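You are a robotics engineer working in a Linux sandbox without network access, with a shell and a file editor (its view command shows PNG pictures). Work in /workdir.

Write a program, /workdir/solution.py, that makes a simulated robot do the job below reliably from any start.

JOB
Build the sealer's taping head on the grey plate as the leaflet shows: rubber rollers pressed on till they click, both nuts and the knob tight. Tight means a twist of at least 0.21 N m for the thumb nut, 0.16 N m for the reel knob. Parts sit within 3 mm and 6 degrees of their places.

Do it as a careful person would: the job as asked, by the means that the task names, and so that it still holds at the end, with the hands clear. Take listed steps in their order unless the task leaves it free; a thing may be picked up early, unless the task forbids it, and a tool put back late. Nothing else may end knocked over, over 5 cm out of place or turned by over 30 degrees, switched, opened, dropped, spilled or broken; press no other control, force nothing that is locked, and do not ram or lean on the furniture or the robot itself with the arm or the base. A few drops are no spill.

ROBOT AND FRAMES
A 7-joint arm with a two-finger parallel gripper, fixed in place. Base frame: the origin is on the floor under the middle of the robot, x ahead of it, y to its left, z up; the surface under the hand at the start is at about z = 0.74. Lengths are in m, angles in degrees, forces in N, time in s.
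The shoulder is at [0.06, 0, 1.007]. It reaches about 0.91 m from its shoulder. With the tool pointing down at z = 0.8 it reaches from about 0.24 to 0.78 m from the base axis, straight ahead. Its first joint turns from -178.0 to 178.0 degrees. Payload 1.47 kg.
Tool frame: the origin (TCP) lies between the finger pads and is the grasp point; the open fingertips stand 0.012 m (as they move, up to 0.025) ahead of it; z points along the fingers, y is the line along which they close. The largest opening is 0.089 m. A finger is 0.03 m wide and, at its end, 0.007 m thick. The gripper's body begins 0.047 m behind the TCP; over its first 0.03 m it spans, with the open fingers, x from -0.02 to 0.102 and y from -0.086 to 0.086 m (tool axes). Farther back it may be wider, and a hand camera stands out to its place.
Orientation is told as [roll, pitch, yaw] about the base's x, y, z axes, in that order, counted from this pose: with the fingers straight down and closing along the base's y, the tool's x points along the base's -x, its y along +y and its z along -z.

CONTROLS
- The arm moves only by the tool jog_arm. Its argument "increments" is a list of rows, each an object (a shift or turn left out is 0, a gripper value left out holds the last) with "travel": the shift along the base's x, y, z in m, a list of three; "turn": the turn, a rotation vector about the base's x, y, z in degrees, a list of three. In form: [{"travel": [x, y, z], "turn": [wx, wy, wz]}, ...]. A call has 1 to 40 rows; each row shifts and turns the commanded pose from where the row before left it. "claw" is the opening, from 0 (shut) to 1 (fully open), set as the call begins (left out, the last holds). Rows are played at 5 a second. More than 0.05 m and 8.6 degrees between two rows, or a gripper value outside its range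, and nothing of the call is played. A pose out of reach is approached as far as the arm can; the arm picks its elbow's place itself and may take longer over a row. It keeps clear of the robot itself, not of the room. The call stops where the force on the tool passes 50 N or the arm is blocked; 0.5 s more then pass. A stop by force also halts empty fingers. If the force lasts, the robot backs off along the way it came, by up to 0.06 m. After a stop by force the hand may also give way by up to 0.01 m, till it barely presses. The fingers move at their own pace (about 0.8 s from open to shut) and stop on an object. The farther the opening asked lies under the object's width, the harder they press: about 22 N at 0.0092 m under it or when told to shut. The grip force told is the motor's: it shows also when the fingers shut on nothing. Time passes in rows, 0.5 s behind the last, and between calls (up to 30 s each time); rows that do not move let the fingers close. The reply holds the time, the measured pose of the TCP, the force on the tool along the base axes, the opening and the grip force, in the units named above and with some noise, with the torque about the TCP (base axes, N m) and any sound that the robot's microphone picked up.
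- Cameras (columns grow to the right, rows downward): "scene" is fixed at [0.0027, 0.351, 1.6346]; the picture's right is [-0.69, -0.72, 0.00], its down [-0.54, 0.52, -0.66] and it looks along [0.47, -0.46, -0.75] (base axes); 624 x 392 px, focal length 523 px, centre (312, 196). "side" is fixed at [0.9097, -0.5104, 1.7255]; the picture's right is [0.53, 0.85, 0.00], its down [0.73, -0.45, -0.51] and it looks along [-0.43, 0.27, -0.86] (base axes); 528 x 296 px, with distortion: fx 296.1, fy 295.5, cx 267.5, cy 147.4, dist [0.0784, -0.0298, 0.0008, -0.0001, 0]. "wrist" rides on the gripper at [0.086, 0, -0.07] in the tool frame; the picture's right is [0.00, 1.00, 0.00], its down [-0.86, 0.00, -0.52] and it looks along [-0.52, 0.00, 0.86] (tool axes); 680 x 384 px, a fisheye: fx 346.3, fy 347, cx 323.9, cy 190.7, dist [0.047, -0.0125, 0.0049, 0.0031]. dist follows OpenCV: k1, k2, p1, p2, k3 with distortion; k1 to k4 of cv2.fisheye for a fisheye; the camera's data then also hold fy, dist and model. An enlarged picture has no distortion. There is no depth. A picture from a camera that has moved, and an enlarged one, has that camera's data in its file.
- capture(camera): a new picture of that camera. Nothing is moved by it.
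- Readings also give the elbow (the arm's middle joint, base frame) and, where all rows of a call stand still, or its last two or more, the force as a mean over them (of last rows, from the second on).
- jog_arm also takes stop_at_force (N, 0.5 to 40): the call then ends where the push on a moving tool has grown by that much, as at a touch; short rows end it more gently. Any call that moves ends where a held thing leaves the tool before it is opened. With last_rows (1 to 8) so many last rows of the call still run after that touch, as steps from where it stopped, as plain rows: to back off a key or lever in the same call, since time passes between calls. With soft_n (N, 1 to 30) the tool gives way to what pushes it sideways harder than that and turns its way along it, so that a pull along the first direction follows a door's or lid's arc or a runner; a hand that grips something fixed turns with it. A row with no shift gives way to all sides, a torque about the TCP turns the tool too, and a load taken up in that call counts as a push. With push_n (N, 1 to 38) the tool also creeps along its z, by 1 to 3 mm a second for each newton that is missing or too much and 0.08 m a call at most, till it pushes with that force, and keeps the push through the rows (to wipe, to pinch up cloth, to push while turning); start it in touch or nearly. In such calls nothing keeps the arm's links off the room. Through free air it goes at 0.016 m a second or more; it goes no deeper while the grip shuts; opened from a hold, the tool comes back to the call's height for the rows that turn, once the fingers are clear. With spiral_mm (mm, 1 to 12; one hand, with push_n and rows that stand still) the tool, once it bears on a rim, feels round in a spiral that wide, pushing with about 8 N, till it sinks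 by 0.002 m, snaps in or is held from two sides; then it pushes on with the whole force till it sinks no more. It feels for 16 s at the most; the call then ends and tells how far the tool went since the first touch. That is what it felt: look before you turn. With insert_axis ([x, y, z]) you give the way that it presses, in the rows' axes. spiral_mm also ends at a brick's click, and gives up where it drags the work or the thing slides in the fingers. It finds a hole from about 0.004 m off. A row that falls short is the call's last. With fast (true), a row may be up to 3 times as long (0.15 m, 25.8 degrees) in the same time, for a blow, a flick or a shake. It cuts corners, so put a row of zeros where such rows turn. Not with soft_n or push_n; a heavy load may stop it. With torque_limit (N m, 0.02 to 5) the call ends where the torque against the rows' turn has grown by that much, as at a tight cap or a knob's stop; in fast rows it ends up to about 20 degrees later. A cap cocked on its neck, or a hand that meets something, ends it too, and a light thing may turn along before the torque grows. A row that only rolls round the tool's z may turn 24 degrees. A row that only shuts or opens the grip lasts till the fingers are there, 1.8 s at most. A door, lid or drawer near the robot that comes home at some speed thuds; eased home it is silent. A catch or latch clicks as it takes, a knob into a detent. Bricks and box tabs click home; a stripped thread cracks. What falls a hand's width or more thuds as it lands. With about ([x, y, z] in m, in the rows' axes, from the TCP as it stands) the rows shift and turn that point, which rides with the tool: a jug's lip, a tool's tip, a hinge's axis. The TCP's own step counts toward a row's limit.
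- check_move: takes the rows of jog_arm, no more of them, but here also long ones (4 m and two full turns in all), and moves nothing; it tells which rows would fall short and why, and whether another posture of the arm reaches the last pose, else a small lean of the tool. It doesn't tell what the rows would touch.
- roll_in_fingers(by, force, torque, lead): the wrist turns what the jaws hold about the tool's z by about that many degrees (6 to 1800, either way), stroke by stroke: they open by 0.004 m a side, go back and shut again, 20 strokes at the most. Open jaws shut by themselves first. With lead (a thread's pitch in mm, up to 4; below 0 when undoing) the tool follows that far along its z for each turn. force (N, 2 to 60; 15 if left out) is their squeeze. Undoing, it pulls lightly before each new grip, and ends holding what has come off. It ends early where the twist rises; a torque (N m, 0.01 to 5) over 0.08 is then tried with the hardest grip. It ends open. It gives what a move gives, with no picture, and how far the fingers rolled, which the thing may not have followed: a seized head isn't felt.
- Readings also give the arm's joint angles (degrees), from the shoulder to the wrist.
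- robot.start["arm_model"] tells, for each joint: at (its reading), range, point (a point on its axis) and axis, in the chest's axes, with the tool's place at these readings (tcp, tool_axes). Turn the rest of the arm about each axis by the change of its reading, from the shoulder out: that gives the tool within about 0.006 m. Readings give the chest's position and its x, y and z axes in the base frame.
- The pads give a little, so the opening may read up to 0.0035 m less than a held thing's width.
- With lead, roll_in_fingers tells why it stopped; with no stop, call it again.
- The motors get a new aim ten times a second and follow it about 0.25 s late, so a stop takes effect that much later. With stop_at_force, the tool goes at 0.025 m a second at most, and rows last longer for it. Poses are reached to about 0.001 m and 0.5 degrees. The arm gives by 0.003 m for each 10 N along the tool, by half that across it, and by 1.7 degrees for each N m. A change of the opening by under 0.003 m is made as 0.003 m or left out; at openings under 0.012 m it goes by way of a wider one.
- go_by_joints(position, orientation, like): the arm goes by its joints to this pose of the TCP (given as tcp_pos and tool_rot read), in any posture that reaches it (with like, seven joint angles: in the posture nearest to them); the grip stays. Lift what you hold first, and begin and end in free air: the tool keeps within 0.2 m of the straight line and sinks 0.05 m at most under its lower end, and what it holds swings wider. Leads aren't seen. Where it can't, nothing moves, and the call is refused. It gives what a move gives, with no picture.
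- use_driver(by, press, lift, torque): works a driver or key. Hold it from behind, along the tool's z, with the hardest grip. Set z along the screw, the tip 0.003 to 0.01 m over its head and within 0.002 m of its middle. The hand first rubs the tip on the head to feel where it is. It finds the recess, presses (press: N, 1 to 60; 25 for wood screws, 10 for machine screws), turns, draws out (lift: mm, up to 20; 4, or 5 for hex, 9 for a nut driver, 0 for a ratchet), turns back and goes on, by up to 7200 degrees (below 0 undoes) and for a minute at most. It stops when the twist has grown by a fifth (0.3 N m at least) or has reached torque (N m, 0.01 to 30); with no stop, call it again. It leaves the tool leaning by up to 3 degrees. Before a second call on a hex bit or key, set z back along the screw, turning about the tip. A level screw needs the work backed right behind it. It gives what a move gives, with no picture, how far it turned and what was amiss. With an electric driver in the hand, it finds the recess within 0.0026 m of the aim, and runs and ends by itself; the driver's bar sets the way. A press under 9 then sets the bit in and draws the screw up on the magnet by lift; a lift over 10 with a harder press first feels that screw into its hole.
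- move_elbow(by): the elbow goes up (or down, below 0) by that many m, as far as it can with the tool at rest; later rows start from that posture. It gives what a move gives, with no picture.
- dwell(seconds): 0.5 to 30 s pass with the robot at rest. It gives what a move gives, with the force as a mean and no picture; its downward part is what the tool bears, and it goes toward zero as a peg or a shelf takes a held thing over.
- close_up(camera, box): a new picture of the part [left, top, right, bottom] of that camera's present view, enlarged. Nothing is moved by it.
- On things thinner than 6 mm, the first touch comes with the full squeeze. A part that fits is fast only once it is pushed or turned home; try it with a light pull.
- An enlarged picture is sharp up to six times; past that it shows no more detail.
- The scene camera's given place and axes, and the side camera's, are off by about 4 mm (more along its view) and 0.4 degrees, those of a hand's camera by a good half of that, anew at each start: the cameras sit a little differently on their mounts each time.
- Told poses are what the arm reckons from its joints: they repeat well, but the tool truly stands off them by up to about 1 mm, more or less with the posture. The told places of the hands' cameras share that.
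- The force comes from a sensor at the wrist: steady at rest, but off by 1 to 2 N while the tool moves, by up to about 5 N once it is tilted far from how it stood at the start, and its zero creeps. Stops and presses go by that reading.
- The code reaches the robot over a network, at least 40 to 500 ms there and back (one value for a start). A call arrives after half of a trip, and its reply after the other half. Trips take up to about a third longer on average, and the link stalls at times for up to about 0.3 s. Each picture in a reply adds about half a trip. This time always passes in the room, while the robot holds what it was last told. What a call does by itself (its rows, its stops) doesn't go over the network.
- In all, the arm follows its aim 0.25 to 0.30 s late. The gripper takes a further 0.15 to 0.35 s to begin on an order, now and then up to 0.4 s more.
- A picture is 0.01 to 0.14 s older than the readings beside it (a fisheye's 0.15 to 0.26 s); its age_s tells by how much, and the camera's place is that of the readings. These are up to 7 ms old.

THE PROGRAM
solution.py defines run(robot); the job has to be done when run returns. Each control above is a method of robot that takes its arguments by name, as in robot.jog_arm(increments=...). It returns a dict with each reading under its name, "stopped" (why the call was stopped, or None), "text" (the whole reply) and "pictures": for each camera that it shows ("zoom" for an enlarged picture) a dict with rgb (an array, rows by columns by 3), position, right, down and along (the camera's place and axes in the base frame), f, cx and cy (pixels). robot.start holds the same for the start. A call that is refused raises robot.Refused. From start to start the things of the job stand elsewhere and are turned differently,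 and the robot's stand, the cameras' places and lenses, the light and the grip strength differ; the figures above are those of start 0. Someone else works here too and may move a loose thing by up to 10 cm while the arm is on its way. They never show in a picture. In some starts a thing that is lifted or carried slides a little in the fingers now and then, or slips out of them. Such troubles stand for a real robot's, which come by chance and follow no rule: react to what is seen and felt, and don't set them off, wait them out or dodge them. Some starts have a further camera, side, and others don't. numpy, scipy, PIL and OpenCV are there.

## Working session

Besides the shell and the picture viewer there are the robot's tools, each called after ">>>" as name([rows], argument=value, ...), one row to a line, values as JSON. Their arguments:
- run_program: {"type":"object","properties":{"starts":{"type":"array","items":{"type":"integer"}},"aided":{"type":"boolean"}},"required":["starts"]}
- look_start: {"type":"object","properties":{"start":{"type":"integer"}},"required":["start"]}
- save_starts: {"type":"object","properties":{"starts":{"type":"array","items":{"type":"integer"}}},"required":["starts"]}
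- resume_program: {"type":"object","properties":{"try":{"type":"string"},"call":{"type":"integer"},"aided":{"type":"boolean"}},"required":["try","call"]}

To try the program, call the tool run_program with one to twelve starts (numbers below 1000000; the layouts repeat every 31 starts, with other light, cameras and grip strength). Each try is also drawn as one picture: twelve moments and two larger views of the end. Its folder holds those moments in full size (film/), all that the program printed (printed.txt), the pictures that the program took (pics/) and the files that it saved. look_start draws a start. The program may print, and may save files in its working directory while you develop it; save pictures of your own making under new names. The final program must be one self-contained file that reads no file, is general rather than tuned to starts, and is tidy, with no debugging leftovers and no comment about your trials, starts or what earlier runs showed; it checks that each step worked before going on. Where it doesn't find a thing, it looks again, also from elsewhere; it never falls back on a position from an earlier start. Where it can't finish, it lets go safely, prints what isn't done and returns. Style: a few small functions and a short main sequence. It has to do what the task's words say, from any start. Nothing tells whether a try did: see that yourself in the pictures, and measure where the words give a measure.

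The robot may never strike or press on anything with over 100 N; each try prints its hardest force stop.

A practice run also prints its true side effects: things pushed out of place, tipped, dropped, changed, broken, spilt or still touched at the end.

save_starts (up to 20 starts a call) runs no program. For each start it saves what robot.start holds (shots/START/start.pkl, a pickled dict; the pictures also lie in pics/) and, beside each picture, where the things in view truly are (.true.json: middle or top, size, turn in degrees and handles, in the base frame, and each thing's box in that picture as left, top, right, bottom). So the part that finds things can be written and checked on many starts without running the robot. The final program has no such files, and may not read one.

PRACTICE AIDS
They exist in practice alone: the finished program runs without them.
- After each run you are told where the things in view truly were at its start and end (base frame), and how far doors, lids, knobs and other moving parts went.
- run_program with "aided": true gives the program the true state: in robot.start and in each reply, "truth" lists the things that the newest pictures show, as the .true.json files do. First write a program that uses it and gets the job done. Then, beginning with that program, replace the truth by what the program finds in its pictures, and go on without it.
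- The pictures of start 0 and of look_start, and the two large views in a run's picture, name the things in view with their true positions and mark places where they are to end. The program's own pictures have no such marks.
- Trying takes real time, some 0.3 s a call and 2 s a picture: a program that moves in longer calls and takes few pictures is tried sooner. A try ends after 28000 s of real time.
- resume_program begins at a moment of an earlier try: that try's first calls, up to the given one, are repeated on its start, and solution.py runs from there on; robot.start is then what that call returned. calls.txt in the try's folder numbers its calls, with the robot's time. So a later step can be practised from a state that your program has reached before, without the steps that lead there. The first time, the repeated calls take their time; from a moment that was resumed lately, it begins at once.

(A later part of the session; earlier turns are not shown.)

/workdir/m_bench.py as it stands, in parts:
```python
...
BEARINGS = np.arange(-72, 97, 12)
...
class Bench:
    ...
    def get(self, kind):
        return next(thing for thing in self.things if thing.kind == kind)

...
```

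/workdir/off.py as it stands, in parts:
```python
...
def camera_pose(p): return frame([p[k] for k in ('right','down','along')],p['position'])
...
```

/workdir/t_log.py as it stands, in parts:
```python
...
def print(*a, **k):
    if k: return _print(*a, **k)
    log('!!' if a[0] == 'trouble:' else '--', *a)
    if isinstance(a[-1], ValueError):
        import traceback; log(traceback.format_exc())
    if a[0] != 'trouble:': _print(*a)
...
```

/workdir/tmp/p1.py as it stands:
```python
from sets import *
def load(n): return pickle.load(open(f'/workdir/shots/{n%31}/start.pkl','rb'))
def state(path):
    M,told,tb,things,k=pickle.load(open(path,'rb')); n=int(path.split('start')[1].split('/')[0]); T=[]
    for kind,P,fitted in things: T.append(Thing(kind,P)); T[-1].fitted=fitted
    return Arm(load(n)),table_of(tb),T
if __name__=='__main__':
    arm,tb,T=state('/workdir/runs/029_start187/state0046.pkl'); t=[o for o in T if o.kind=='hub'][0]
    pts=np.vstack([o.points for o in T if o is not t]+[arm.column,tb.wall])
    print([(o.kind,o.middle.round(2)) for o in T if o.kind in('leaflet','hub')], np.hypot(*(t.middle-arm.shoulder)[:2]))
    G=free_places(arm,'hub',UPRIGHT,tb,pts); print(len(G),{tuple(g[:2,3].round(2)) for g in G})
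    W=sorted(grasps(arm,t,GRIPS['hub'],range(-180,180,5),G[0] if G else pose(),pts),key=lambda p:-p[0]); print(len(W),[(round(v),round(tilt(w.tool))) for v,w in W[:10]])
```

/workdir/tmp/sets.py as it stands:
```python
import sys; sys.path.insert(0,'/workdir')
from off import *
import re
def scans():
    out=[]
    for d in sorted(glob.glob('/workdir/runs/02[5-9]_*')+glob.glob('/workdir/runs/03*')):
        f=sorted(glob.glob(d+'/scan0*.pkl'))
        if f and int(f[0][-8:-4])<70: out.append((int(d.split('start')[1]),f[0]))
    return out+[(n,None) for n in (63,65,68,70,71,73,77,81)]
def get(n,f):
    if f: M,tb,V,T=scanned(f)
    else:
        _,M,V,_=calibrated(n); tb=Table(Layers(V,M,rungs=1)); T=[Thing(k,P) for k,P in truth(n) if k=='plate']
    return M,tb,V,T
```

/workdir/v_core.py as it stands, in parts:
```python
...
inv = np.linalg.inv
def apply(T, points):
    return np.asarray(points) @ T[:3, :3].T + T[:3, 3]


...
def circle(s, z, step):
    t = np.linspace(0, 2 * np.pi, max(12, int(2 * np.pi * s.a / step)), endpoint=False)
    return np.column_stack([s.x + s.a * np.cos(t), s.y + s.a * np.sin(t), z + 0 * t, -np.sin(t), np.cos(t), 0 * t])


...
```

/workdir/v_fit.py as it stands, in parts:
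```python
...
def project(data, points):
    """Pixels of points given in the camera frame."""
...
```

View /workdir/runs/041_start25/film.png

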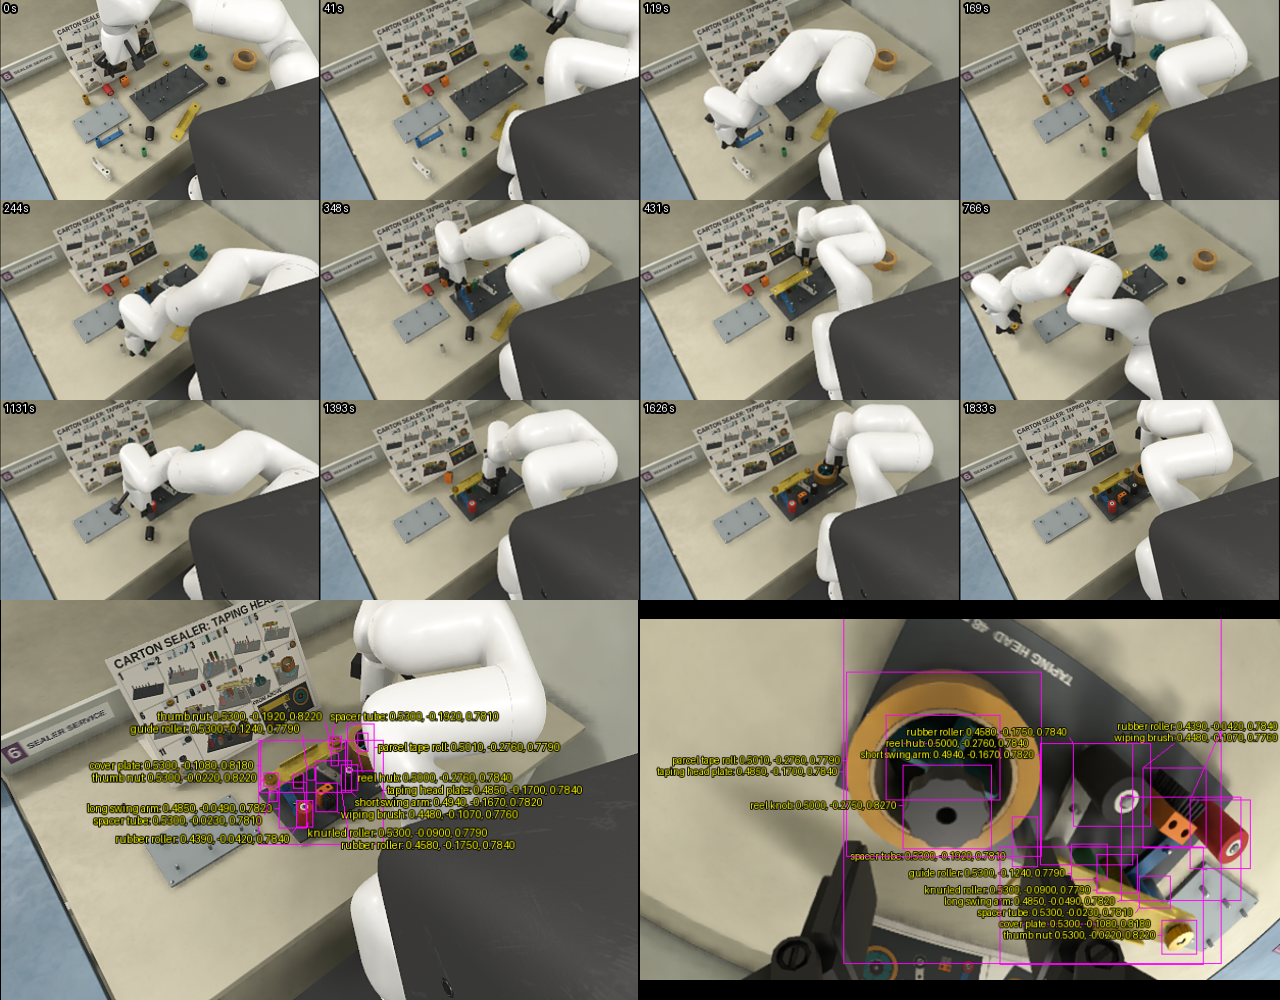

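```bash
cd /workdir; ls runs/041_start25 runs/041_start25/film; cat runs/041_start25/printed.txt; grep -n -i "heard\|thud\|stopped" runs/041_start25/calls.txt | head -5; head -5 runs/041_start25/calls.txt | cut -c1-200
```

```text
runs/041_start25:
calls.txt
film
film.png
pics
printed.txt
solution.py

runs/041_start25/film:
00_0s.png
01_41s.png
02_119s.png
03_169s.png
04_244s.png
05_348s.png
06_431s.png
07_766s.png
08_1131s.png
09_1393s.png
10_1626s.png
11_1833s.png
nut: it turns too hard, or the strokes slip, at about 0.29 N m
trouble: the nut sits askew in the fingers
trouble: something is in the way on the table
nut: it turns too hard, or the strokes slip, at about 0.28 N m
trouble: the part has slipped out of the fingers
rubber roller: clicked
rubber roller: no click
trouble: the part has slipped out of the fingers
rubber roller: clicked
trouble: the brush is not where it was
trouble: stopped in row 3: the force on the tool changed by as much as was asked; the commanded pose now lies on the row's line, as far along as the tool got
knob: the twist at the wrist rose to the torque asked for
the taping head is built
1 2.7 s go_by_joints
2 3.7 s jog_arm
3 3.8 s capture
4 4.8 s go_by_joints
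5 5.8 s jog_arm
```

>>> run_program(starts=[26,27,28,29,30])

```text
start 26: the program ran to its end; ended at 2364 s after 779 calls; force stops 0; side effects: none; picture: runs/042_start26/film.png
truly, at the start (base frame, m): taping head plate middle [0.6, 0.217, 0.784], turned 136.0 degrees; long swing arm middle [0.235, 0.443, 0.77], turned 20.0 degrees; short swing arm middle [0.513, 0.66, 0.77], turned 28.0 degrees; knurled roller middle [0.609, 0.443, 0.767], turned -104.0 degrees; guide roller middle [0.438, 0.495, 0.775], turned -64.0 degrees; spacer tube middle [0.676, 0.366, 0.769], turned 49.0 degrees; spacer tube middle [0.237, 0.318, 0.769], turned 69.0 degrees; wiping brush middle [0.283, 0.285, 0.764], turned -58.0 degrees; cover plate middle [0.481, 0.123, 0.748], turned -27.0 degrees; reel hub middle [0.879, 0.048, 0.772], turned 20.0 degrees; parcel tape roll middle [0.92, -0.151, 0.764], turned 163.0 degrees; rubber roller middle [0.143, 0.376, 0.757], turned 117.0 degrees; rubber roller middle [0.321, 0.411, 0.757], turned -108.0 degrees; thumb nut middle [0.754, 0.021, 0.747], turned -13.0 degrees; thumb nut middle [0.689, -0.038, 0.747], turned 104.0 degrees; reel knob middle [0.768, -0.084, 0.75], turned -72.0 degrees
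truly, at the end (base frame, m): taping head plate middle [0.599, 0.216, 0.784], turned 136.0 degrees; long swing arm middle [0.686, 0.132, 0.782], turned 36.0 degrees; short swing arm middle [0.597, 0.207, 0.782], turned 56.0 degrees; knurled roller middle [0.625, 0.129, 0.779], turned 167.0 degrees; guide roller middle [0.6, 0.152, 0.779], turned -168.0 degrees; spacer tube middle [0.674, 0.08, 0.781], turned -70.0 degrees; spacer tube middle [0.552, 0.2, 0.781], turned -35.0 degrees; wiping brush middle [0.672, 0.199, 0.776], turned 136.0 degrees; cover plate middle [0.613, 0.141, 0.818], turned -44.0 degrees; reel hub middle [0.514, 0.279, 0.784], turned 46.0 degrees; parcel tape roll middle [0.514, 0.279, 0.779], turned -10.0 degrees; rubber roller middle [0.724, 0.159, 0.784], turned -90.0 degrees; rubber roller middle [0.618, 0.237, 0.784], turned -88.0 degrees; thumb nut middle [0.674, 0.081, 0.822], turned -46.0 degrees; thumb nut middle [0.552, 0.199, 0.822], turned 98.0 degrees; reel knob middle [0.513, 0.279, 0.827], turned -19.0 degrees
nut: the twist at the wrist rose to the torque asked for
nut: the twist at the wrist rose to the torque asked for
rubber roller: no click
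rubber roller: clicked
rubber roller: no click
rubber roller: clicked
knob: the twist at the wrist rose to the torque asked for
the taping head is built

start 27: the program ran to its end; ended at 1651 s after 642 calls; force stops 0; side effects: none; picture: runs/042_start27/film.png
truly, at the start (base frame, m): taping head plate middle [0.446, -0.13, 0.784], turned -90.0 degrees; long swing arm middle [0.293, 0.352, 0.77], turned -22.0 degrees; short swing arm middle [0.345, 0.191, 0.77], turned -73.0 degrees; knurled roller middle [0.585, 0.0, 0.767], turned -19.0 degrees; guide roller middle [0.388, 0.067, 0.767], turned 6.0 degrees; spacer tube middle [0.569, -0.25, 0.769], turned 112.0 degrees; spacer tube middle [0.601, 0.153, 0.769], turned -14.0 degrees; wiping brush middle [0.274, 0.081, 0.764], turned 72.0 degrees; cover plate middle [0.277, -0.091, 0.748], turned 61.0 degrees; reel hub middle [0.491, -0.384, 0.772], turned -61.0 degrees; parcel tape roll middle [0.313, -0.605, 0.764], turned 175.0 degrees; rubber roller middle [0.399, 0.187, 0.757], turned -131.0 degrees; rubber roller middle [0.671, 0.257, 0.757], turned 179.0 degrees; thumb nut middle [0.374, -0.355, 0.747], turned 19.0 degrees; thumb nut middle [0.546, -0.606, 0.747], turned 105.0 degrees; reel knob middle [0.605, -0.377, 0.75], turned 28.0 degrees
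truly, at the end (base frame, m): taping head plate middle [0.445, -0.131, 0.784], turned -90.0 degrees; long swing arm middle [0.445, -0.01, 0.782], turned 171.0 degrees; short swing arm middle [0.454, -0.127, 0.782], turned -168.0 degrees; knurled roller middle [0.49, -0.051, 0.779], turned -109.0 degrees; guide roller middle [0.49, -0.085, 0.779], turned -145.0 degrees; spacer tube middle [0.49, 0.017, 0.781], turned 126.0 degrees; spacer tube middle [0.49, -0.153, 0.781], turned -134.0 degrees; wiping brush middle [0.408, -0.067, 0.776], turned -90.0 degrees; cover plate middle [0.491, -0.069, 0.818], turned -90.0 degrees; reel hub middle [0.46, -0.236, 0.784], turned -91.0 degrees; parcel tape roll middle [0.46, -0.237, 0.779], turned -114.0 degrees; rubber roller middle [0.4, -0.002, 0.784], turned 17.0 degrees; rubber roller middle [0.418, -0.135, 0.784], turned 177.0 degrees; thumb nut middle [0.49, 0.017, 0.822], turned 75.0 degrees; thumb nut middle [0.49, -0.153, 0.822], turned 107.0 degrees; reel knob middle [0.459, -0.236, 0.827], turned 33.0 degrees
nut: the twist at the wrist rose to the torque asked for
nut: the twist at the wrist rose to the torque asked for
rubber roller: no click
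rubber roller: clicked
rubber roller: clicked
knob: the twist at the wrist rose to the torque asked for
the taping head is built

start 28: the program ran to its end; ended at 1770 s after 670 calls; force stops 0; side effects: none; picture: runs/042_start28/film.png
truly, at the start (base frame, m): taping head plate middle [0.549, 0.344, 0.784], turned -53.0 degrees; long swing arm middle [0.297, 0.27, 0.77], turned -15.0 degrees; short swing arm middle [0.15, 0.449, 0.77], turned 60.0 degrees; knurled roller middle [0.239, 0.439, 0.767], turned 17.0 degrees; guide roller middle [0.336, 0.468, 0.775], turned 68.0 degrees; spacer tube middle [0.529, 0.151, 0.769], turned -101.0 degrees; spacer tube middle [0.372, 0.339, 0.769], turned 107.0 degrees; wiping brush middle [0.439, 0.538, 0.764], turned 91.0 degrees; cover plate middle [0.426, 0.114, 0.748], turned -34.0 degrees; reel hub middle [0.66, 0.088, 0.772], turned -33.0 degrees; parcel tape roll middle [0.893, 0.08, 0.764], turned 154.0 degrees; rubber roller middle [0.303, 0.538, 0.765], turned -6.0 degrees; rubber roller middle [0.398, 0.699, 0.757], turned 24.0 degrees; thumb nut middle [0.758, 0.12, 0.747], turned 38.0 degrees; thumb nut middle [0.815, -0.079, 0.747], turned -104.0 degrees; reel knob middle [0.55, -0.002, 0.75], turned -114.0 degrees
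truly, at the end (base frame, m): taping head plate middle [0.548, 0.343, 0.784], turned -53.0 degrees; long swing arm middle [0.475, 0.44, 0.782], turned -151.0 degrees; short swing arm middle [0.553, 0.352, 0.782], turned -130.0 degrees; knurled roller middle [0.535, 0.435, 0.779], turned 84.0 degrees; guide roller middle [0.556, 0.407, 0.779], turned 135.0 degrees; spacer tube middle [0.597, 0.353, 0.781], turned -173.0 degrees; spacer tube middle [0.494, 0.489, 0.781], turned 174.0 degrees; wiping brush middle [0.479, 0.372, 0.776], turned -53.0 degrees; cover plate middle [0.546, 0.42, 0.818], turned 127.0 degrees; reel hub middle [0.623, 0.268, 0.784], turned -53.0 degrees; parcel tape roll middle [0.623, 0.268, 0.779], turned 113.0 degrees; rubber roller middle [0.435, 0.417, 0.784], turned 50.0 degrees; rubber roller middle [0.529, 0.323, 0.784], turned -97.0 degrees; thumb nut middle [0.494, 0.488, 0.822], turned 58.0 degrees; thumb nut middle [0.597, 0.353, 0.822], turned -113.0 degrees; reel knob middle [0.623, 0.268, 0.827], turned -84.0 degrees
nut: it turns too hard, or the strokes slip, at about 0.29 N m
nut: it turns too hard, or the strokes slip, at about 0.31 N m
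rubber roller: no click
rubber roller: clicked
trouble: the part has slipped out of the fingers
rubber roller: clicked
knob: the twist at the wrist rose to the torque asked for
the taping head is built

start 29: the program ran to its end; ended at 1681 s after 651 calls; force stops 0; side effects: none; picture: runs/042_start29/film.png
truly, at the start (base frame, m): taping head plate middle [0.541, -0.173, 0.784], turned -91.0 degrees; long swing arm middle [0.658, 0.291, 0.77], turned 138.0 degrees; short swing arm middle [0.341, 0.219, 0.77], turned -112.0 degrees; knurled roller middle [0.261, 0.026, 0.767], turned -129.0 degrees; guide roller middle [0.339, 0.335, 0.767], turned -77.0 degrees; spacer tube middle [0.409, -0.003, 0.769], turned 23.0 degrees; spacer tube middle [0.324, -0.001, 0.769], turned -75.0 degrees; wiping brush middle [0.249, 0.22, 0.764], turned 133.0 degrees; cover plate middle [0.276, -0.288, 0.748], turned 103.0 degrees; reel hub middle [0.387, -0.177, 0.772], turned -10.0 degrees; parcel tape roll middle [0.502, -0.652, 0.764], turned 33.0 degrees; rubber roller middle [0.412, 0.235, 0.757], turned -178.0 degrees; rubber roller middle [0.277, -0.119, 0.757], turned 143.0 degrees; thumb nut middle [0.597, -0.444, 0.747], turned -59.0 degrees; thumb nut middle [0.394, -0.431, 0.747], turned -28.0 degrees; reel knob middle [0.437, -0.524, 0.75], turned 94.0 degrees
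truly, at the end (base frame, m): taping head plate middle [0.538, -0.173, 0.784], turned -91.0 degrees; long swing arm middle [0.541, -0.051, 0.782], turned 169.0 degrees; short swing arm middle [0.548, -0.169, 0.782], turned -168.0 degrees; knurled roller middle [0.585, -0.093, 0.779], turned 125.0 degrees; guide roller middle [0.585, -0.127, 0.779], turned 146.0 degrees; spacer tube middle [0.587, -0.026, 0.781], turned -53.0 degrees; spacer tube middle [0.583, -0.196, 0.781], turned 149.0 degrees; wiping brush middle [0.502, -0.108, 0.776], turned -91.0 degrees; cover plate middle [0.585, -0.111, 0.818], turned 89.0 degrees; reel hub middle [0.551, -0.278, 0.784], turned -2.0 degrees; parcel tape roll middle [0.551, -0.277, 0.779], turned -28.0 degrees; rubber roller middle [0.496, -0.043, 0.784], turned 146.0 degrees; rubber roller middle [0.512, -0.177, 0.784], turned -136.0 degrees; thumb nut middle [0.587, -0.026, 0.822], turned -64.0 degrees; thumb nut middle [0.583, -0.196, 0.822], turned -35.0 degrees; reel knob middle [0.551, -0.278, 0.827], turned 129.0 degrees
nut: the twist at the wrist rose to the torque asked for
nut: the twist at the wrist rose to the torque asked for
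rubber roller: clicked
rubber roller: no click
rubber roller: clicked
trouble: the brush is not where it was
knob: the twist at the wrist rose to the torque asked for
the taping head is built

start 30: the program ran to its end; ended at 174 s after 117 calls; force stops 0; side effects: none; picture: runs/042_start30/film.png
truly, at the start (base frame, m): taping head plate middle [0.272, 0.528, 0.784], turned -1.0 degrees; long swing arm middle [-0.248, 0.418, 0.77], turned -128.0 degrees; short swing arm middle [-0.07, 0.39, 0.77], turned -12.0 degrees; knurled roller middle [-0.006, 0.528, 0.775], turned -159.0 degrees; guide roller middle [-0.079, 0.661, 0.767], turned -122.0 degrees; spacer tube middle [0.044, 0.291, 0.769], turned 121.0 degrees; spacer tube middle [0.178, 0.649, 0.769], turned -97.0 degrees; wiping brush middle [-0.08, 0.323, 0.764], turned 79.0 degrees; cover plate middle [0.121, 0.361, 0.748], turned -9.0 degrees; reel hub middle [0.525, 0.437, 0.772], turned 178.0 degrees; parcel tape roll middle [0.676, 0.523, 0.764], turned 151.0 degrees; rubber roller middle [-0.143, 0.644, 0.757], turned 49.0 degrees; rubber roller middle [0.029, 0.435, 0.757], turned -110.0 degrees; thumb nut middle [0.288, 0.322, 0.747], turned 92.0 degrees; thumb nut middle [0.385, 0.306, 0.747], turned -165.0 degrees; reel knob middle [0.508, 0.328, 0.75], turned 145.0 degrees
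truly, at the end (base frame, m): taping head plate middle [0.272, 0.528, 0.784], turned -1.0 degrees; long swing arm middle [-0.248, 0.418, 0.77], turned -128.0 degrees; short swing arm middle [-0.07, 0.39, 0.77], turned -12.0 degrees; knurled roller middle [-0.006, 0.528, 0.775], turned -159.0 degrees; guide roller middle [-0.079, 0.661, 0.767], turned -122.0 degrees; spacer tube middle [0.044, 0.291, 0.769], turned 121.0 degrees; spacer tube middle [0.178, 0.649, 0.769], turned -97.0 degrees; wiping brush middle [-0.08, 0.323, 0.764], turned 79.0 degrees; cover plate middle [0.121, 0.361, 0.748], turned -9.0 degrees; reel hub middle [0.525, 0.437, 0.772], turned 178.0 degrees; parcel tape roll middle [0.676, 0.523, 0.764], turned 151.0 degrees; rubber roller middle [-0.143, 0.644, 0.757], turned 49.0 degrees; rubber roller middle [0.029, 0.435, 0.757], turned -110.0 degrees; thumb nut middle [0.288, 0.322, 0.747], turned 92.0 degrees; thumb nut middle [0.385, 0.306, 0.747], turned -165.0 degrees; reel knob middle [0.508, 0.328, 0.75], turned 145.0 degrees
trouble: the plate is not to be seen
trouble: the plate is not to be seen
trouble: the plate is not to be seen
not done: long arm, short arm, knurled roller, guide roller, spacer, spacer, cover, nut, nut, red roller, black roller, brush, hub, tape, knob
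```

View /workdir/runs/042_start30/film.png

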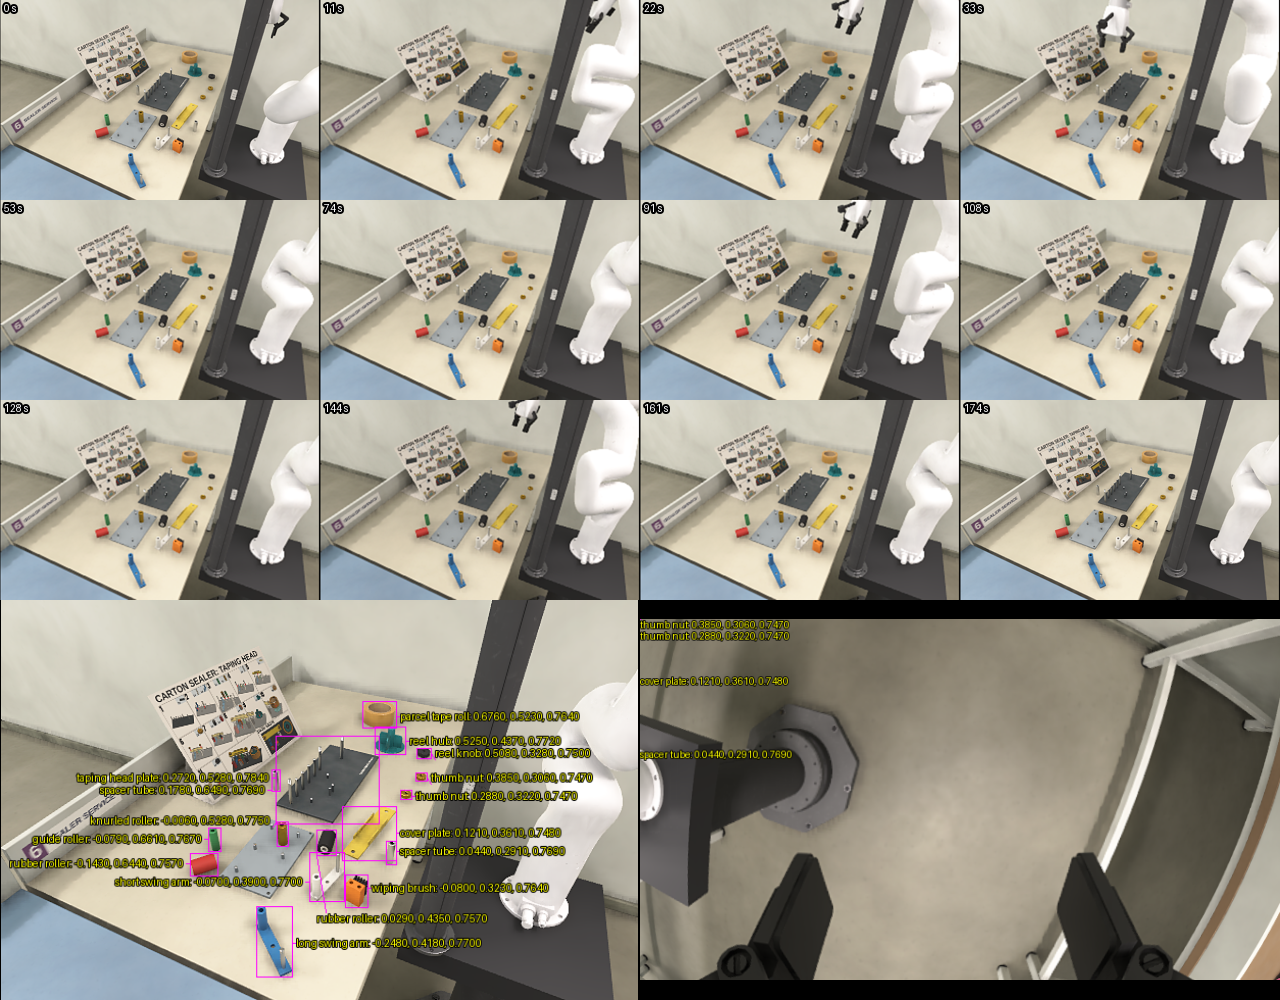

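>>> save_starts(starts=[20,21,22,23,24,25,26,27,28,29,30,61,92])

```text
shots/20: start.pkl, pics/000_scene.true.json, pics/000_wrist.true.json, pics/000_side.true.json
shots/21: start.pkl, pics/000_scene.true.json, pics/000_wrist.true.json, pics/000_side.true.json
shots/22: start.pkl, pics/000_scene.true.json, pics/000_wrist.true.json, pics/000_side.true.json
shots/23: start.pkl, pics/000_scene.true.json, pics/000_wrist.true.json, pics/000_side.true.json
shots/24: start.pkl, pics/000_scene.true.json, pics/000_wrist.true.json, pics/000_side.true.json
shots/25: start.pkl, pics/000_scene.true.json, pics/000_wrist.true.json, pics/000_side.true.json
shots/26: start.pkl, pics/000_scene.true.json, pics/000_wrist.true.json, pics/000_side.true.json
shots/27: start.pkl, pics/000_scene.true.json, pics/000_wrist.true.json, pics/000_side.true.json
shots/28: start.pkl, pics/000_scene.true.json, pics/000_wrist.true.json, pics/000_side.true.json
shots/29: start.pkl, pics/000_scene.true.json, pics/000_wrist.true.json, pics/000_side.true.json
shots/30: start.pkl, pics/000_scene.true.json, pics/000_wrist.true.json, pics/000_side.true.json
shots/61: start.pkl, pics/000_scene.true.json, pics/000_wrist.true.json, pics/000_side.true.json
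shots/92: start.pkl, pics/000_scene.true.json, pics/000_wrist.true.json, pics/000_side.true.json
```

```bash
cd /workdir; cp solution.py old8/solution_validated.py
```

```text
(no output)
```

```bash
cd /workdir
python3 - <<'E'
import pickle,numpy as np,json,glob,cv2
np.set_printoptions(precision=3,suppress=True,linewidth=200)
for n in list(range(31))+[61,92]:
    s=pickle.load(open(f'shots/{n}/start.pkl','rb')); p=s['pictures']
    T=[t for f in glob.glob(f'shots/{n}/pics/*.true.json') for t in json.load(open(f))['things']]
    pl=[t for t in T if 'head plate' in t['name']][0]
    sh=np.array(s['arm_model']['point'][0])+s['chest position']
    B=[np.degrees(np.arctan2(t['centre'][1]-sh[1],t['centre'][0]-sh[0])) for t in T]
    print(n,'tcp',np.array(s['tcp_pos']),'yaw %.0f'%s['tool_rot'][2],'sh',sh,'plate',np.array(pl['centre'][:2]),pl['yaw'],'B %.0f..%.0f'%(min(B),max(B)),'scene',np.array(p['scene']['position']),np.array(p['scene']['along']), 'side' in p)
ims=[cv2.resize(cv2.imread(f'shots/{n}/pics/000_{c}.png'),(640,380)) for n,c in ((30,'scene'),(30,'side'),(30,'wrist'),(61,'side'))]
cv2.imwrite('tmp/o.png',np.vstack([np.hstack(ims[:2]),np.hstack(ims[2:])]))
E
```

```text
0 tcp [ 0.314 -0.349  1.058] yaw 0 sh [ 0.06  -0.     1.007] plate [ 0.472 -0.201] -84.0 B -60..30 scene [0.003 0.351 1.635] [ 0.474 -0.457 -0.753] True
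1 tcp [0.447 0.121 1.036] yaw 0 sh [0.06  0.    1.007] plate [0.475 0.295] -49.0 B -3..90 scene [-0.345  0.355  1.563] [ 0.691 -0.014 -0.723] True
2 tcp [ 0.391 -0.015  1.076] yaw -0 sh [0.06  0.    1.007] plate [ 0.535 -0.02 ] -90.0 B -45..49 scene [0.15  0.667 1.64 ] [ 0.294 -0.583 -0.758] True
3 tcp [ 0.16  -0.34   1.004] yaw -0 sh [0.06  0.    1.007] plate [ 0.488 -0.238] -94.0 B -63..37 scene [0.026 0.681 1.954] [ 0.259 -0.557 -0.789] True
4 tcp [ 0.397 -0.239  1.046] yaw 0 sh [0.06  0.    1.007] plate [ 0.493 -0.208] -94.0 B -63..35 scene [0.019 0.447 1.586] [ 0.394 -0.536 -0.746] True
5 tcp [0.385 0.121 1.087] yaw 0 sh [0.06  0.    1.007] plate [0.555 0.32 ] -44.0 B -4..77 scene [-0.411  0.857  1.646] [ 0.681 -0.377 -0.628] True
6 tcp [ 0.399 -0.187  1.044] yaw -0 sh [0.06  0.    1.007] plate [ 0.431 -0.21 ] -91.0 B -65..53 scene [ 0.989 -0.494  1.72 ] [-0.546  0.244 -0.801] True
7 tcp [0.4   0.353 1.085] yaw 0 sh [0.06  0.    1.007] plate [0.445 0.256] -44.0 B -9..87 scene [-0.385  0.504  1.521] [ 0.729 -0.142 -0.67 ] True
8 tcp [0.135 0.353 1.046] yaw 0 sh [ 0.06  -0.     1.007] plate [0.533 0.352] -61.0 B 2..86 scene [-0.222  0.86   1.514] [ 0.548 -0.48  -0.685] True
9 tcp [0.419 0.027 1.081] yaw 0 sh [ 0.06  -0.     1.007] plate [0.542 0.196] -48.0 B -12..80 scene [-0.031  0.703  1.591] [ 0.404 -0.49  -0.773] True
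10 tcp [0.374 0.115 1.049] yaw 0 sh [ 0.06  -0.     1.007] plate [ 0.43  -0.347] -90.0 B -67..20 scene [ 0.126 -0.783  1.704] [ 0.317  0.476 -0.82 ] True
11 tcp [ 0.378 -0.102  1.075] yaw -0 sh [0.06  0.    1.007] plate [ 0.538 -0.127] -85.0 B -57..48 scene [0.096 0.683 1.426] [ 0.355 -0.703 -0.616] True
12 tcp [ 0.372 -0.334  1.033] yaw -0 sh [ 0.06  -0.     1.007] plate [ 0.467 -0.247] -86.0 B -59..32 scene [0.244 0.36  1.657] [ 0.242 -0.497 -0.833] True
13 tcp [ 0.249 -0.346  1.02 ] yaw -0 sh [0.06  0.    1.007] plate [ 0.433 -0.095] -88.0 B -65..46 scene [0.041 0.514 1.659] [ 0.397 -0.498 -0.771] True
14 tcp [ 0.39  -0.042  1.074] yaw 0 sh [0.06  0.    1.007] plate [0.553 0.245] -43.0 B -12..80 scene [-0.258  0.659  1.47 ] [ 0.645 -0.401 -0.65 ] True
15 tcp [0.382 0.062 1.082] yaw 0 sh [0.06  0.    1.007] plate [0.539 0.161] 133.0 B -12..76 scene [-0.48   0.681  1.809] [ 0.64  -0.353 -0.682] True
16 tcp [0.387 0.096 1.078] yaw 0 sh [ 0.06  -0.     1.007] plate [0.56  0.229] -46.0 B -15..83 scene [-0.545  0.666  1.61 ] [ 0.753 -0.287 -0.592] True
17 tcp [0.394 0.1   1.099] yaw 0 sh [ 0.06  -0.     1.007] plate [ 0.493 -0.201] -88.0 B -65..34 scene [-0.113  0.557  1.45 ] [ 0.543 -0.611 -0.576] True
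18 tcp [0.309 0.32  1.062] yaw 0 sh [ 0.06  -0.     1.007] plate [0.595 0.212] -45.0 B -13..72 scene [-0.868  0.529  1.843] [ 0.79  -0.149 -0.595] True
19 tcp [0.366 0.071 1.107] yaw 0 sh [ 0.06  -0.     1.007] plate [0.524 0.209] 144.0 B -9..89 scene [-0.337  0.482  1.529] [ 0.703 -0.195 -0.684] True
20 tcp [ 0.452 -0.097  1.032] yaw -0 sh [ 0.06  -0.     1.007] plate [0.595 0.273] -47.0 B -12..77 scene [-0.166  0.426  1.598] [ 0.633 -0.148 -0.76 ] True
21 tcp [0.462 0.143 1.045] yaw 0 sh [ 0.06  -0.     1.007] plate [ 0.409 -0.124] -90.0 B -68..62 scene [-0.057  0.488  1.648] [ 0.44  -0.424 -0.792] True
22 tcp [ 0.342 -0.403  1.067] yaw -0 sh [ 0.06  -0.     1.007] plate [ 0.437 -0.247] -94.0 B -68..39 scene [0.125 0.531 1.508] [ 0.316 -0.624 -0.715] True
23 tcp [0.091 0.521 1.022] yaw 0 sh [0.06  0.    1.007] plate [0.463 0.294] -45.0 B 5..93 scene [0.83  0.806 1.739] [-0.379 -0.5   -0.779] True
24 tcp [ 0.439 -0.304  1.011] yaw 0 sh [ 0.06  -0.     1.007] plate [ 0.528 -0.134] 90.0 B -66..54 scene [0.202 0.76  1.464] [ 0.175 -0.74  -0.649] True
25 tcp [0.462 0.041 1.07 ] yaw -0 sh [0.06  0.    1.007] plate [ 0.485 -0.17 ] -90.0 B -59..42 scene [-0.025  0.268  1.633] [ 0.457 -0.338 -0.823] True
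26 tcp [ 0.447 -0.119  1.085] yaw 0 sh [0.06  0.    1.007] plate [0.6   0.217] 136.0 B -10..78 scene [-0.554  0.399  1.615] [ 0.798 -0.076 -0.598] True
27 tcp [ 0.297 -0.33   1.028] yaw 0 sh [0.06  0.    1.007] plate [ 0.446 -0.13 ] -90.0 B -67..56 scene [0.094 0.365 1.76 ] [ 0.313 -0.325 -0.892] True
28 tcp [0.21  0.342 1.028] yaw 0 sh [0.06  0.    1.007] plate [0.549 0.344] -53.0 B -6..79 scene [ 0.481 -0.441  1.658] [ 0.025  0.663 -0.748] True
29 tcp [ 0.394 -0.135  1.058] yaw 0 sh [0.06  0.    1.007] plate [ 0.541 -0.173] -91.0 B -56..50 scene [0.676 0.41  1.733] [-0.22 -0.4  -0.89] True
30 tcp [0.366 0.14  1.095] yaw -0 sh [ 0.06  -0.     1.007] plate [0.272 0.528] -1.0 B 36..126 scene [-0.613  0.161  1.417] [ 0.719  0.328 -0.613] True
61 tcp [0.414 0.302 1.031] yaw -0 sh [0.06  0.    1.007] plate [0.272 0.528] -1.0 B 36..126 scene [-0.533  0.16   1.514] [ 0.631  0.31  -0.711] True
92 tcp [0.056 0.445 1.031] yaw 0 sh [ 0.06  -0.     1.007] plate [0.272 0.528] -1.0 B 36..126 scene [0.734 0.134 1.738] [-0.414  0.301 -0.859] True
```

View /workdir/tmp/o.png

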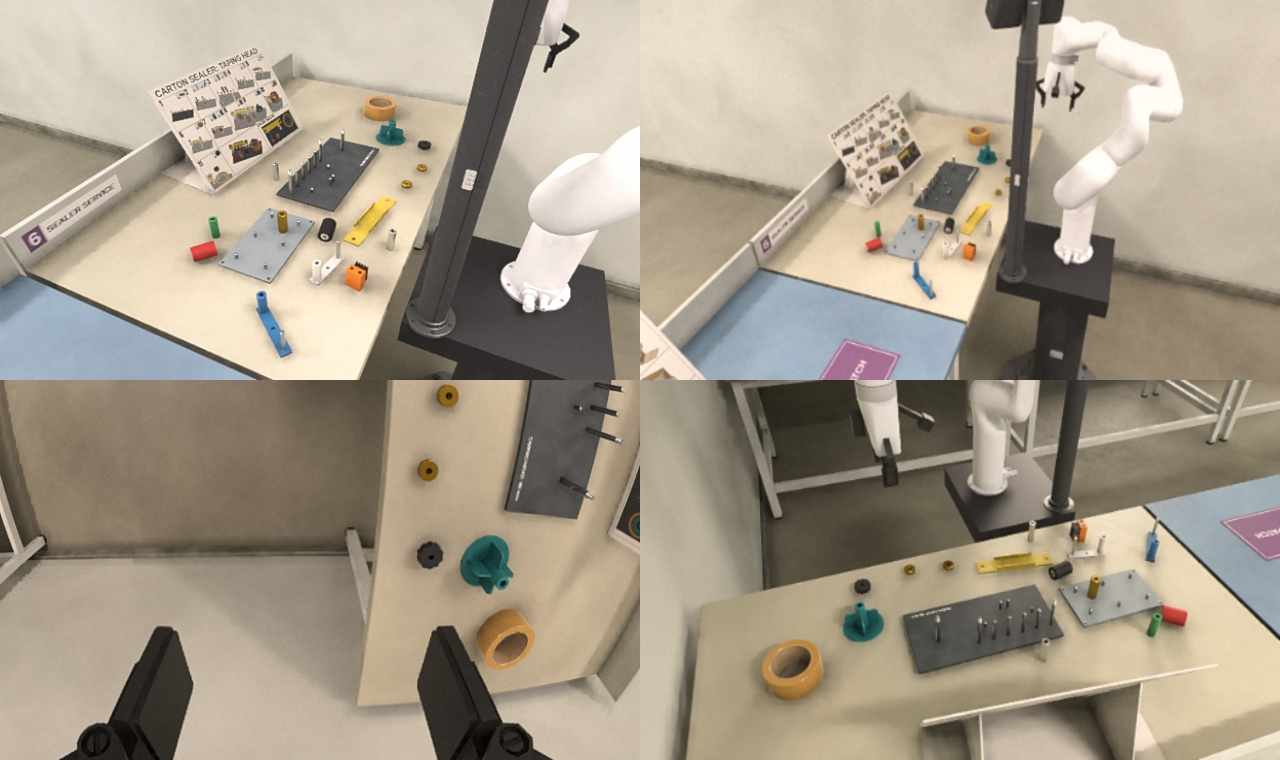

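```bash
cd /workdir && cat > tmp/mast.py <<'E'
from p1 import *
def ray(p,u,v,W=640,H=380):
    h,w=p['rgb'].shape[:2]; u*=w/W; v*=h/H
    K=np.array([[p['f'],0,p['cx']],[0,p.get('fy',p['f']),p['cy']],[0,0,1]]); x,y=cv2.undistortPoints(np.array([[[u,v]]],float),K,np.array(p.get('dist',[0]*5),float))[0,0]
    return np.array(p['position']),x*np.array(p['right'])+y*np.array(p['down'])+np.array(p['along'])
def L(n): return pickle.load(open(f'/workdir/shots/{n}/start.pkl','rb'))
for n,c,u,v,what in ((30,'scene',430,322,'mast'),(30,'scene',536,288,'base'),(30,'side',372,273,'mast'),(30,'side',434,253,'base'),(61,'side',418,124,'mast'),(61,'side',347,106,'base'),(30,'scene',415,300,'l'),(30,'scene',452,305,'r')):
    o,d=ray(L(n)['pictures'][c],u,v); print(n,c,what,(o+d*(.745-o[2])/d[2]).round(3))
for n in list(range(31))+[61,92]:
    s=L(n); p=s['pictures']['scene']; o,d=np.array(p['position']),np.array(p['along']); q=o+d*(.74-o[2])/d[2]
    T=[t for f in glob.glob(f'/workdir/shots/{n}/pics/*.true.json') for t in json.load(open(f))['things']]
    B=[np.degrees(np.arctan2(t['centre'][1],t['centre'][0]-.06)) for t in T]; f=np.degrees(np.arctan2(q[1],q[0]-.06))
    print(n,'facing %.0f r %.2f  parts %.0f..%.0f'%(f,np.hypot(q[0]-.06,q[1]),min(B)-f,max(B)-f))
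print(s.keys()); print(s['text'][:1500] if 'text' in s else '')
ims=[]
for n,c in ((92,'scene'),(92,'side'),(23,'scene'),(6,'scene')):
    p=L(n)['pictures'][c]; im=p['rgb'].copy(); C=camera_pose(p)
    for z in np.arange(.74,1.7,.05):
        u=project(p,apply(inv(C),np.array([[-.13,.13,z]])))[0]; cv2.circle(im,(int(u[0]),int(u[1])),2,(255,0,255),-1)
    ims.append(cv2.resize(im[...,::-1],(640,380)))
cv2.imwrite('o.png',np.vstack([np.hstack(ims[:2]),np.hstack(ims[2:])]))
E
cd tmp && python3 mast.py
```

```text
30 scene mast [-0.12  0.17  0.74]
30 scene base [ 0.05 -0.    0.74]
30 side mast [-0.11  0.17  0.74]
30 side base [ 0.05 -0.    0.74]
61 side mast [-0.11  0.17  0.74]
61 side base [0.06 0.01 0.74]
30 scene l [-0.08  0.2   0.74]
30 scene r [-0.06  0.14  0.74]
0 facing -21 r 0.54  parts -39..51
1 facing 42 r 0.51  parts -45..48
2 facing -3 r 0.44  parts -42..53
3 facing -26 r 0.41  parts -38..63
4 facing -22 r 0.44  parts -42..56
5 facing 32 r 0.60  parts -36..46
6 facing -37 r 0.33  parts -28..90
7 facing 40 r 0.53  parts -49..47
8 facing 43 r 0.46  parts -41..42
9 facing 25 r 0.39  parts -37..55
10 facing -27 r 0.49  parts -40..47
11 facing -13 r 0.44  parts -44..61
12 facing -22 r 0.49  parts -36..55
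13 facing -10 r 0.46  parts -55..56
14 facing 27 r 0.46  parts -39..53
15 facing 15 r 0.48  parts -27..61
16 facing 26 r 0.56  parts -41..57
17 facing -21 r 0.53  parts -43..55
18 facing 25 r 0.59  parts -38..47
19 facing 32 r 0.49  parts -41..57
20 facing 28 r 0.55  parts -40..49
21 facing 0 r 0.39  parts -68..61
22 facing -19 r 0.43  parts -49..58
23 facing 30 r 0.33  parts -25..63
24 facing -11 r 0.34  parts -55..65
25 facing -13 r 0.42  parts -46..55
26 facing 27 r 0.62  parts -37..50
27 facing -1 r 0.39  parts -67..57
28 facing 40 r 0.59  parts -45..39
29 facing -6 r 0.37  parts -50..56
30 facing 77 r 0.54  parts -41..49
61 facing 79 r 0.51  parts -43..47
92 facing 68 r 0.52  parts -32..58
dict_keys(['stopped', 'text', 'clock', 'tcp_pos', 'tool_rot', 'force', 'torque', 'gripper_width', 'grip_force', 'joint angles', 'elbow', 'chest position', 'chest axes', 'pictures', 'arm_model'])
clock: 0.0
tcp_pos: [0.0555, 0.4451, 1.0314]
tool_rot: [0.0, 0.0, 0.0]
force: [0.0, 0.0, 0.0]
torque: [0.0, 0.0, 0.0]
gripper_width: 0.0888
grip_force: 0.0
joint angles: [90.4, -6.5, 0.1, 113.5, 0.0, 73.0, -89.4]
elbow: [0.0599, 0.0188, 1.304]
chest position: [0.0, -0.0001, 1.0071]
chest axes: [[1.0, 0.0, 0.0], [0.0, 1.0, 0.0], [0.0, 0.0, 1.0]]
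```

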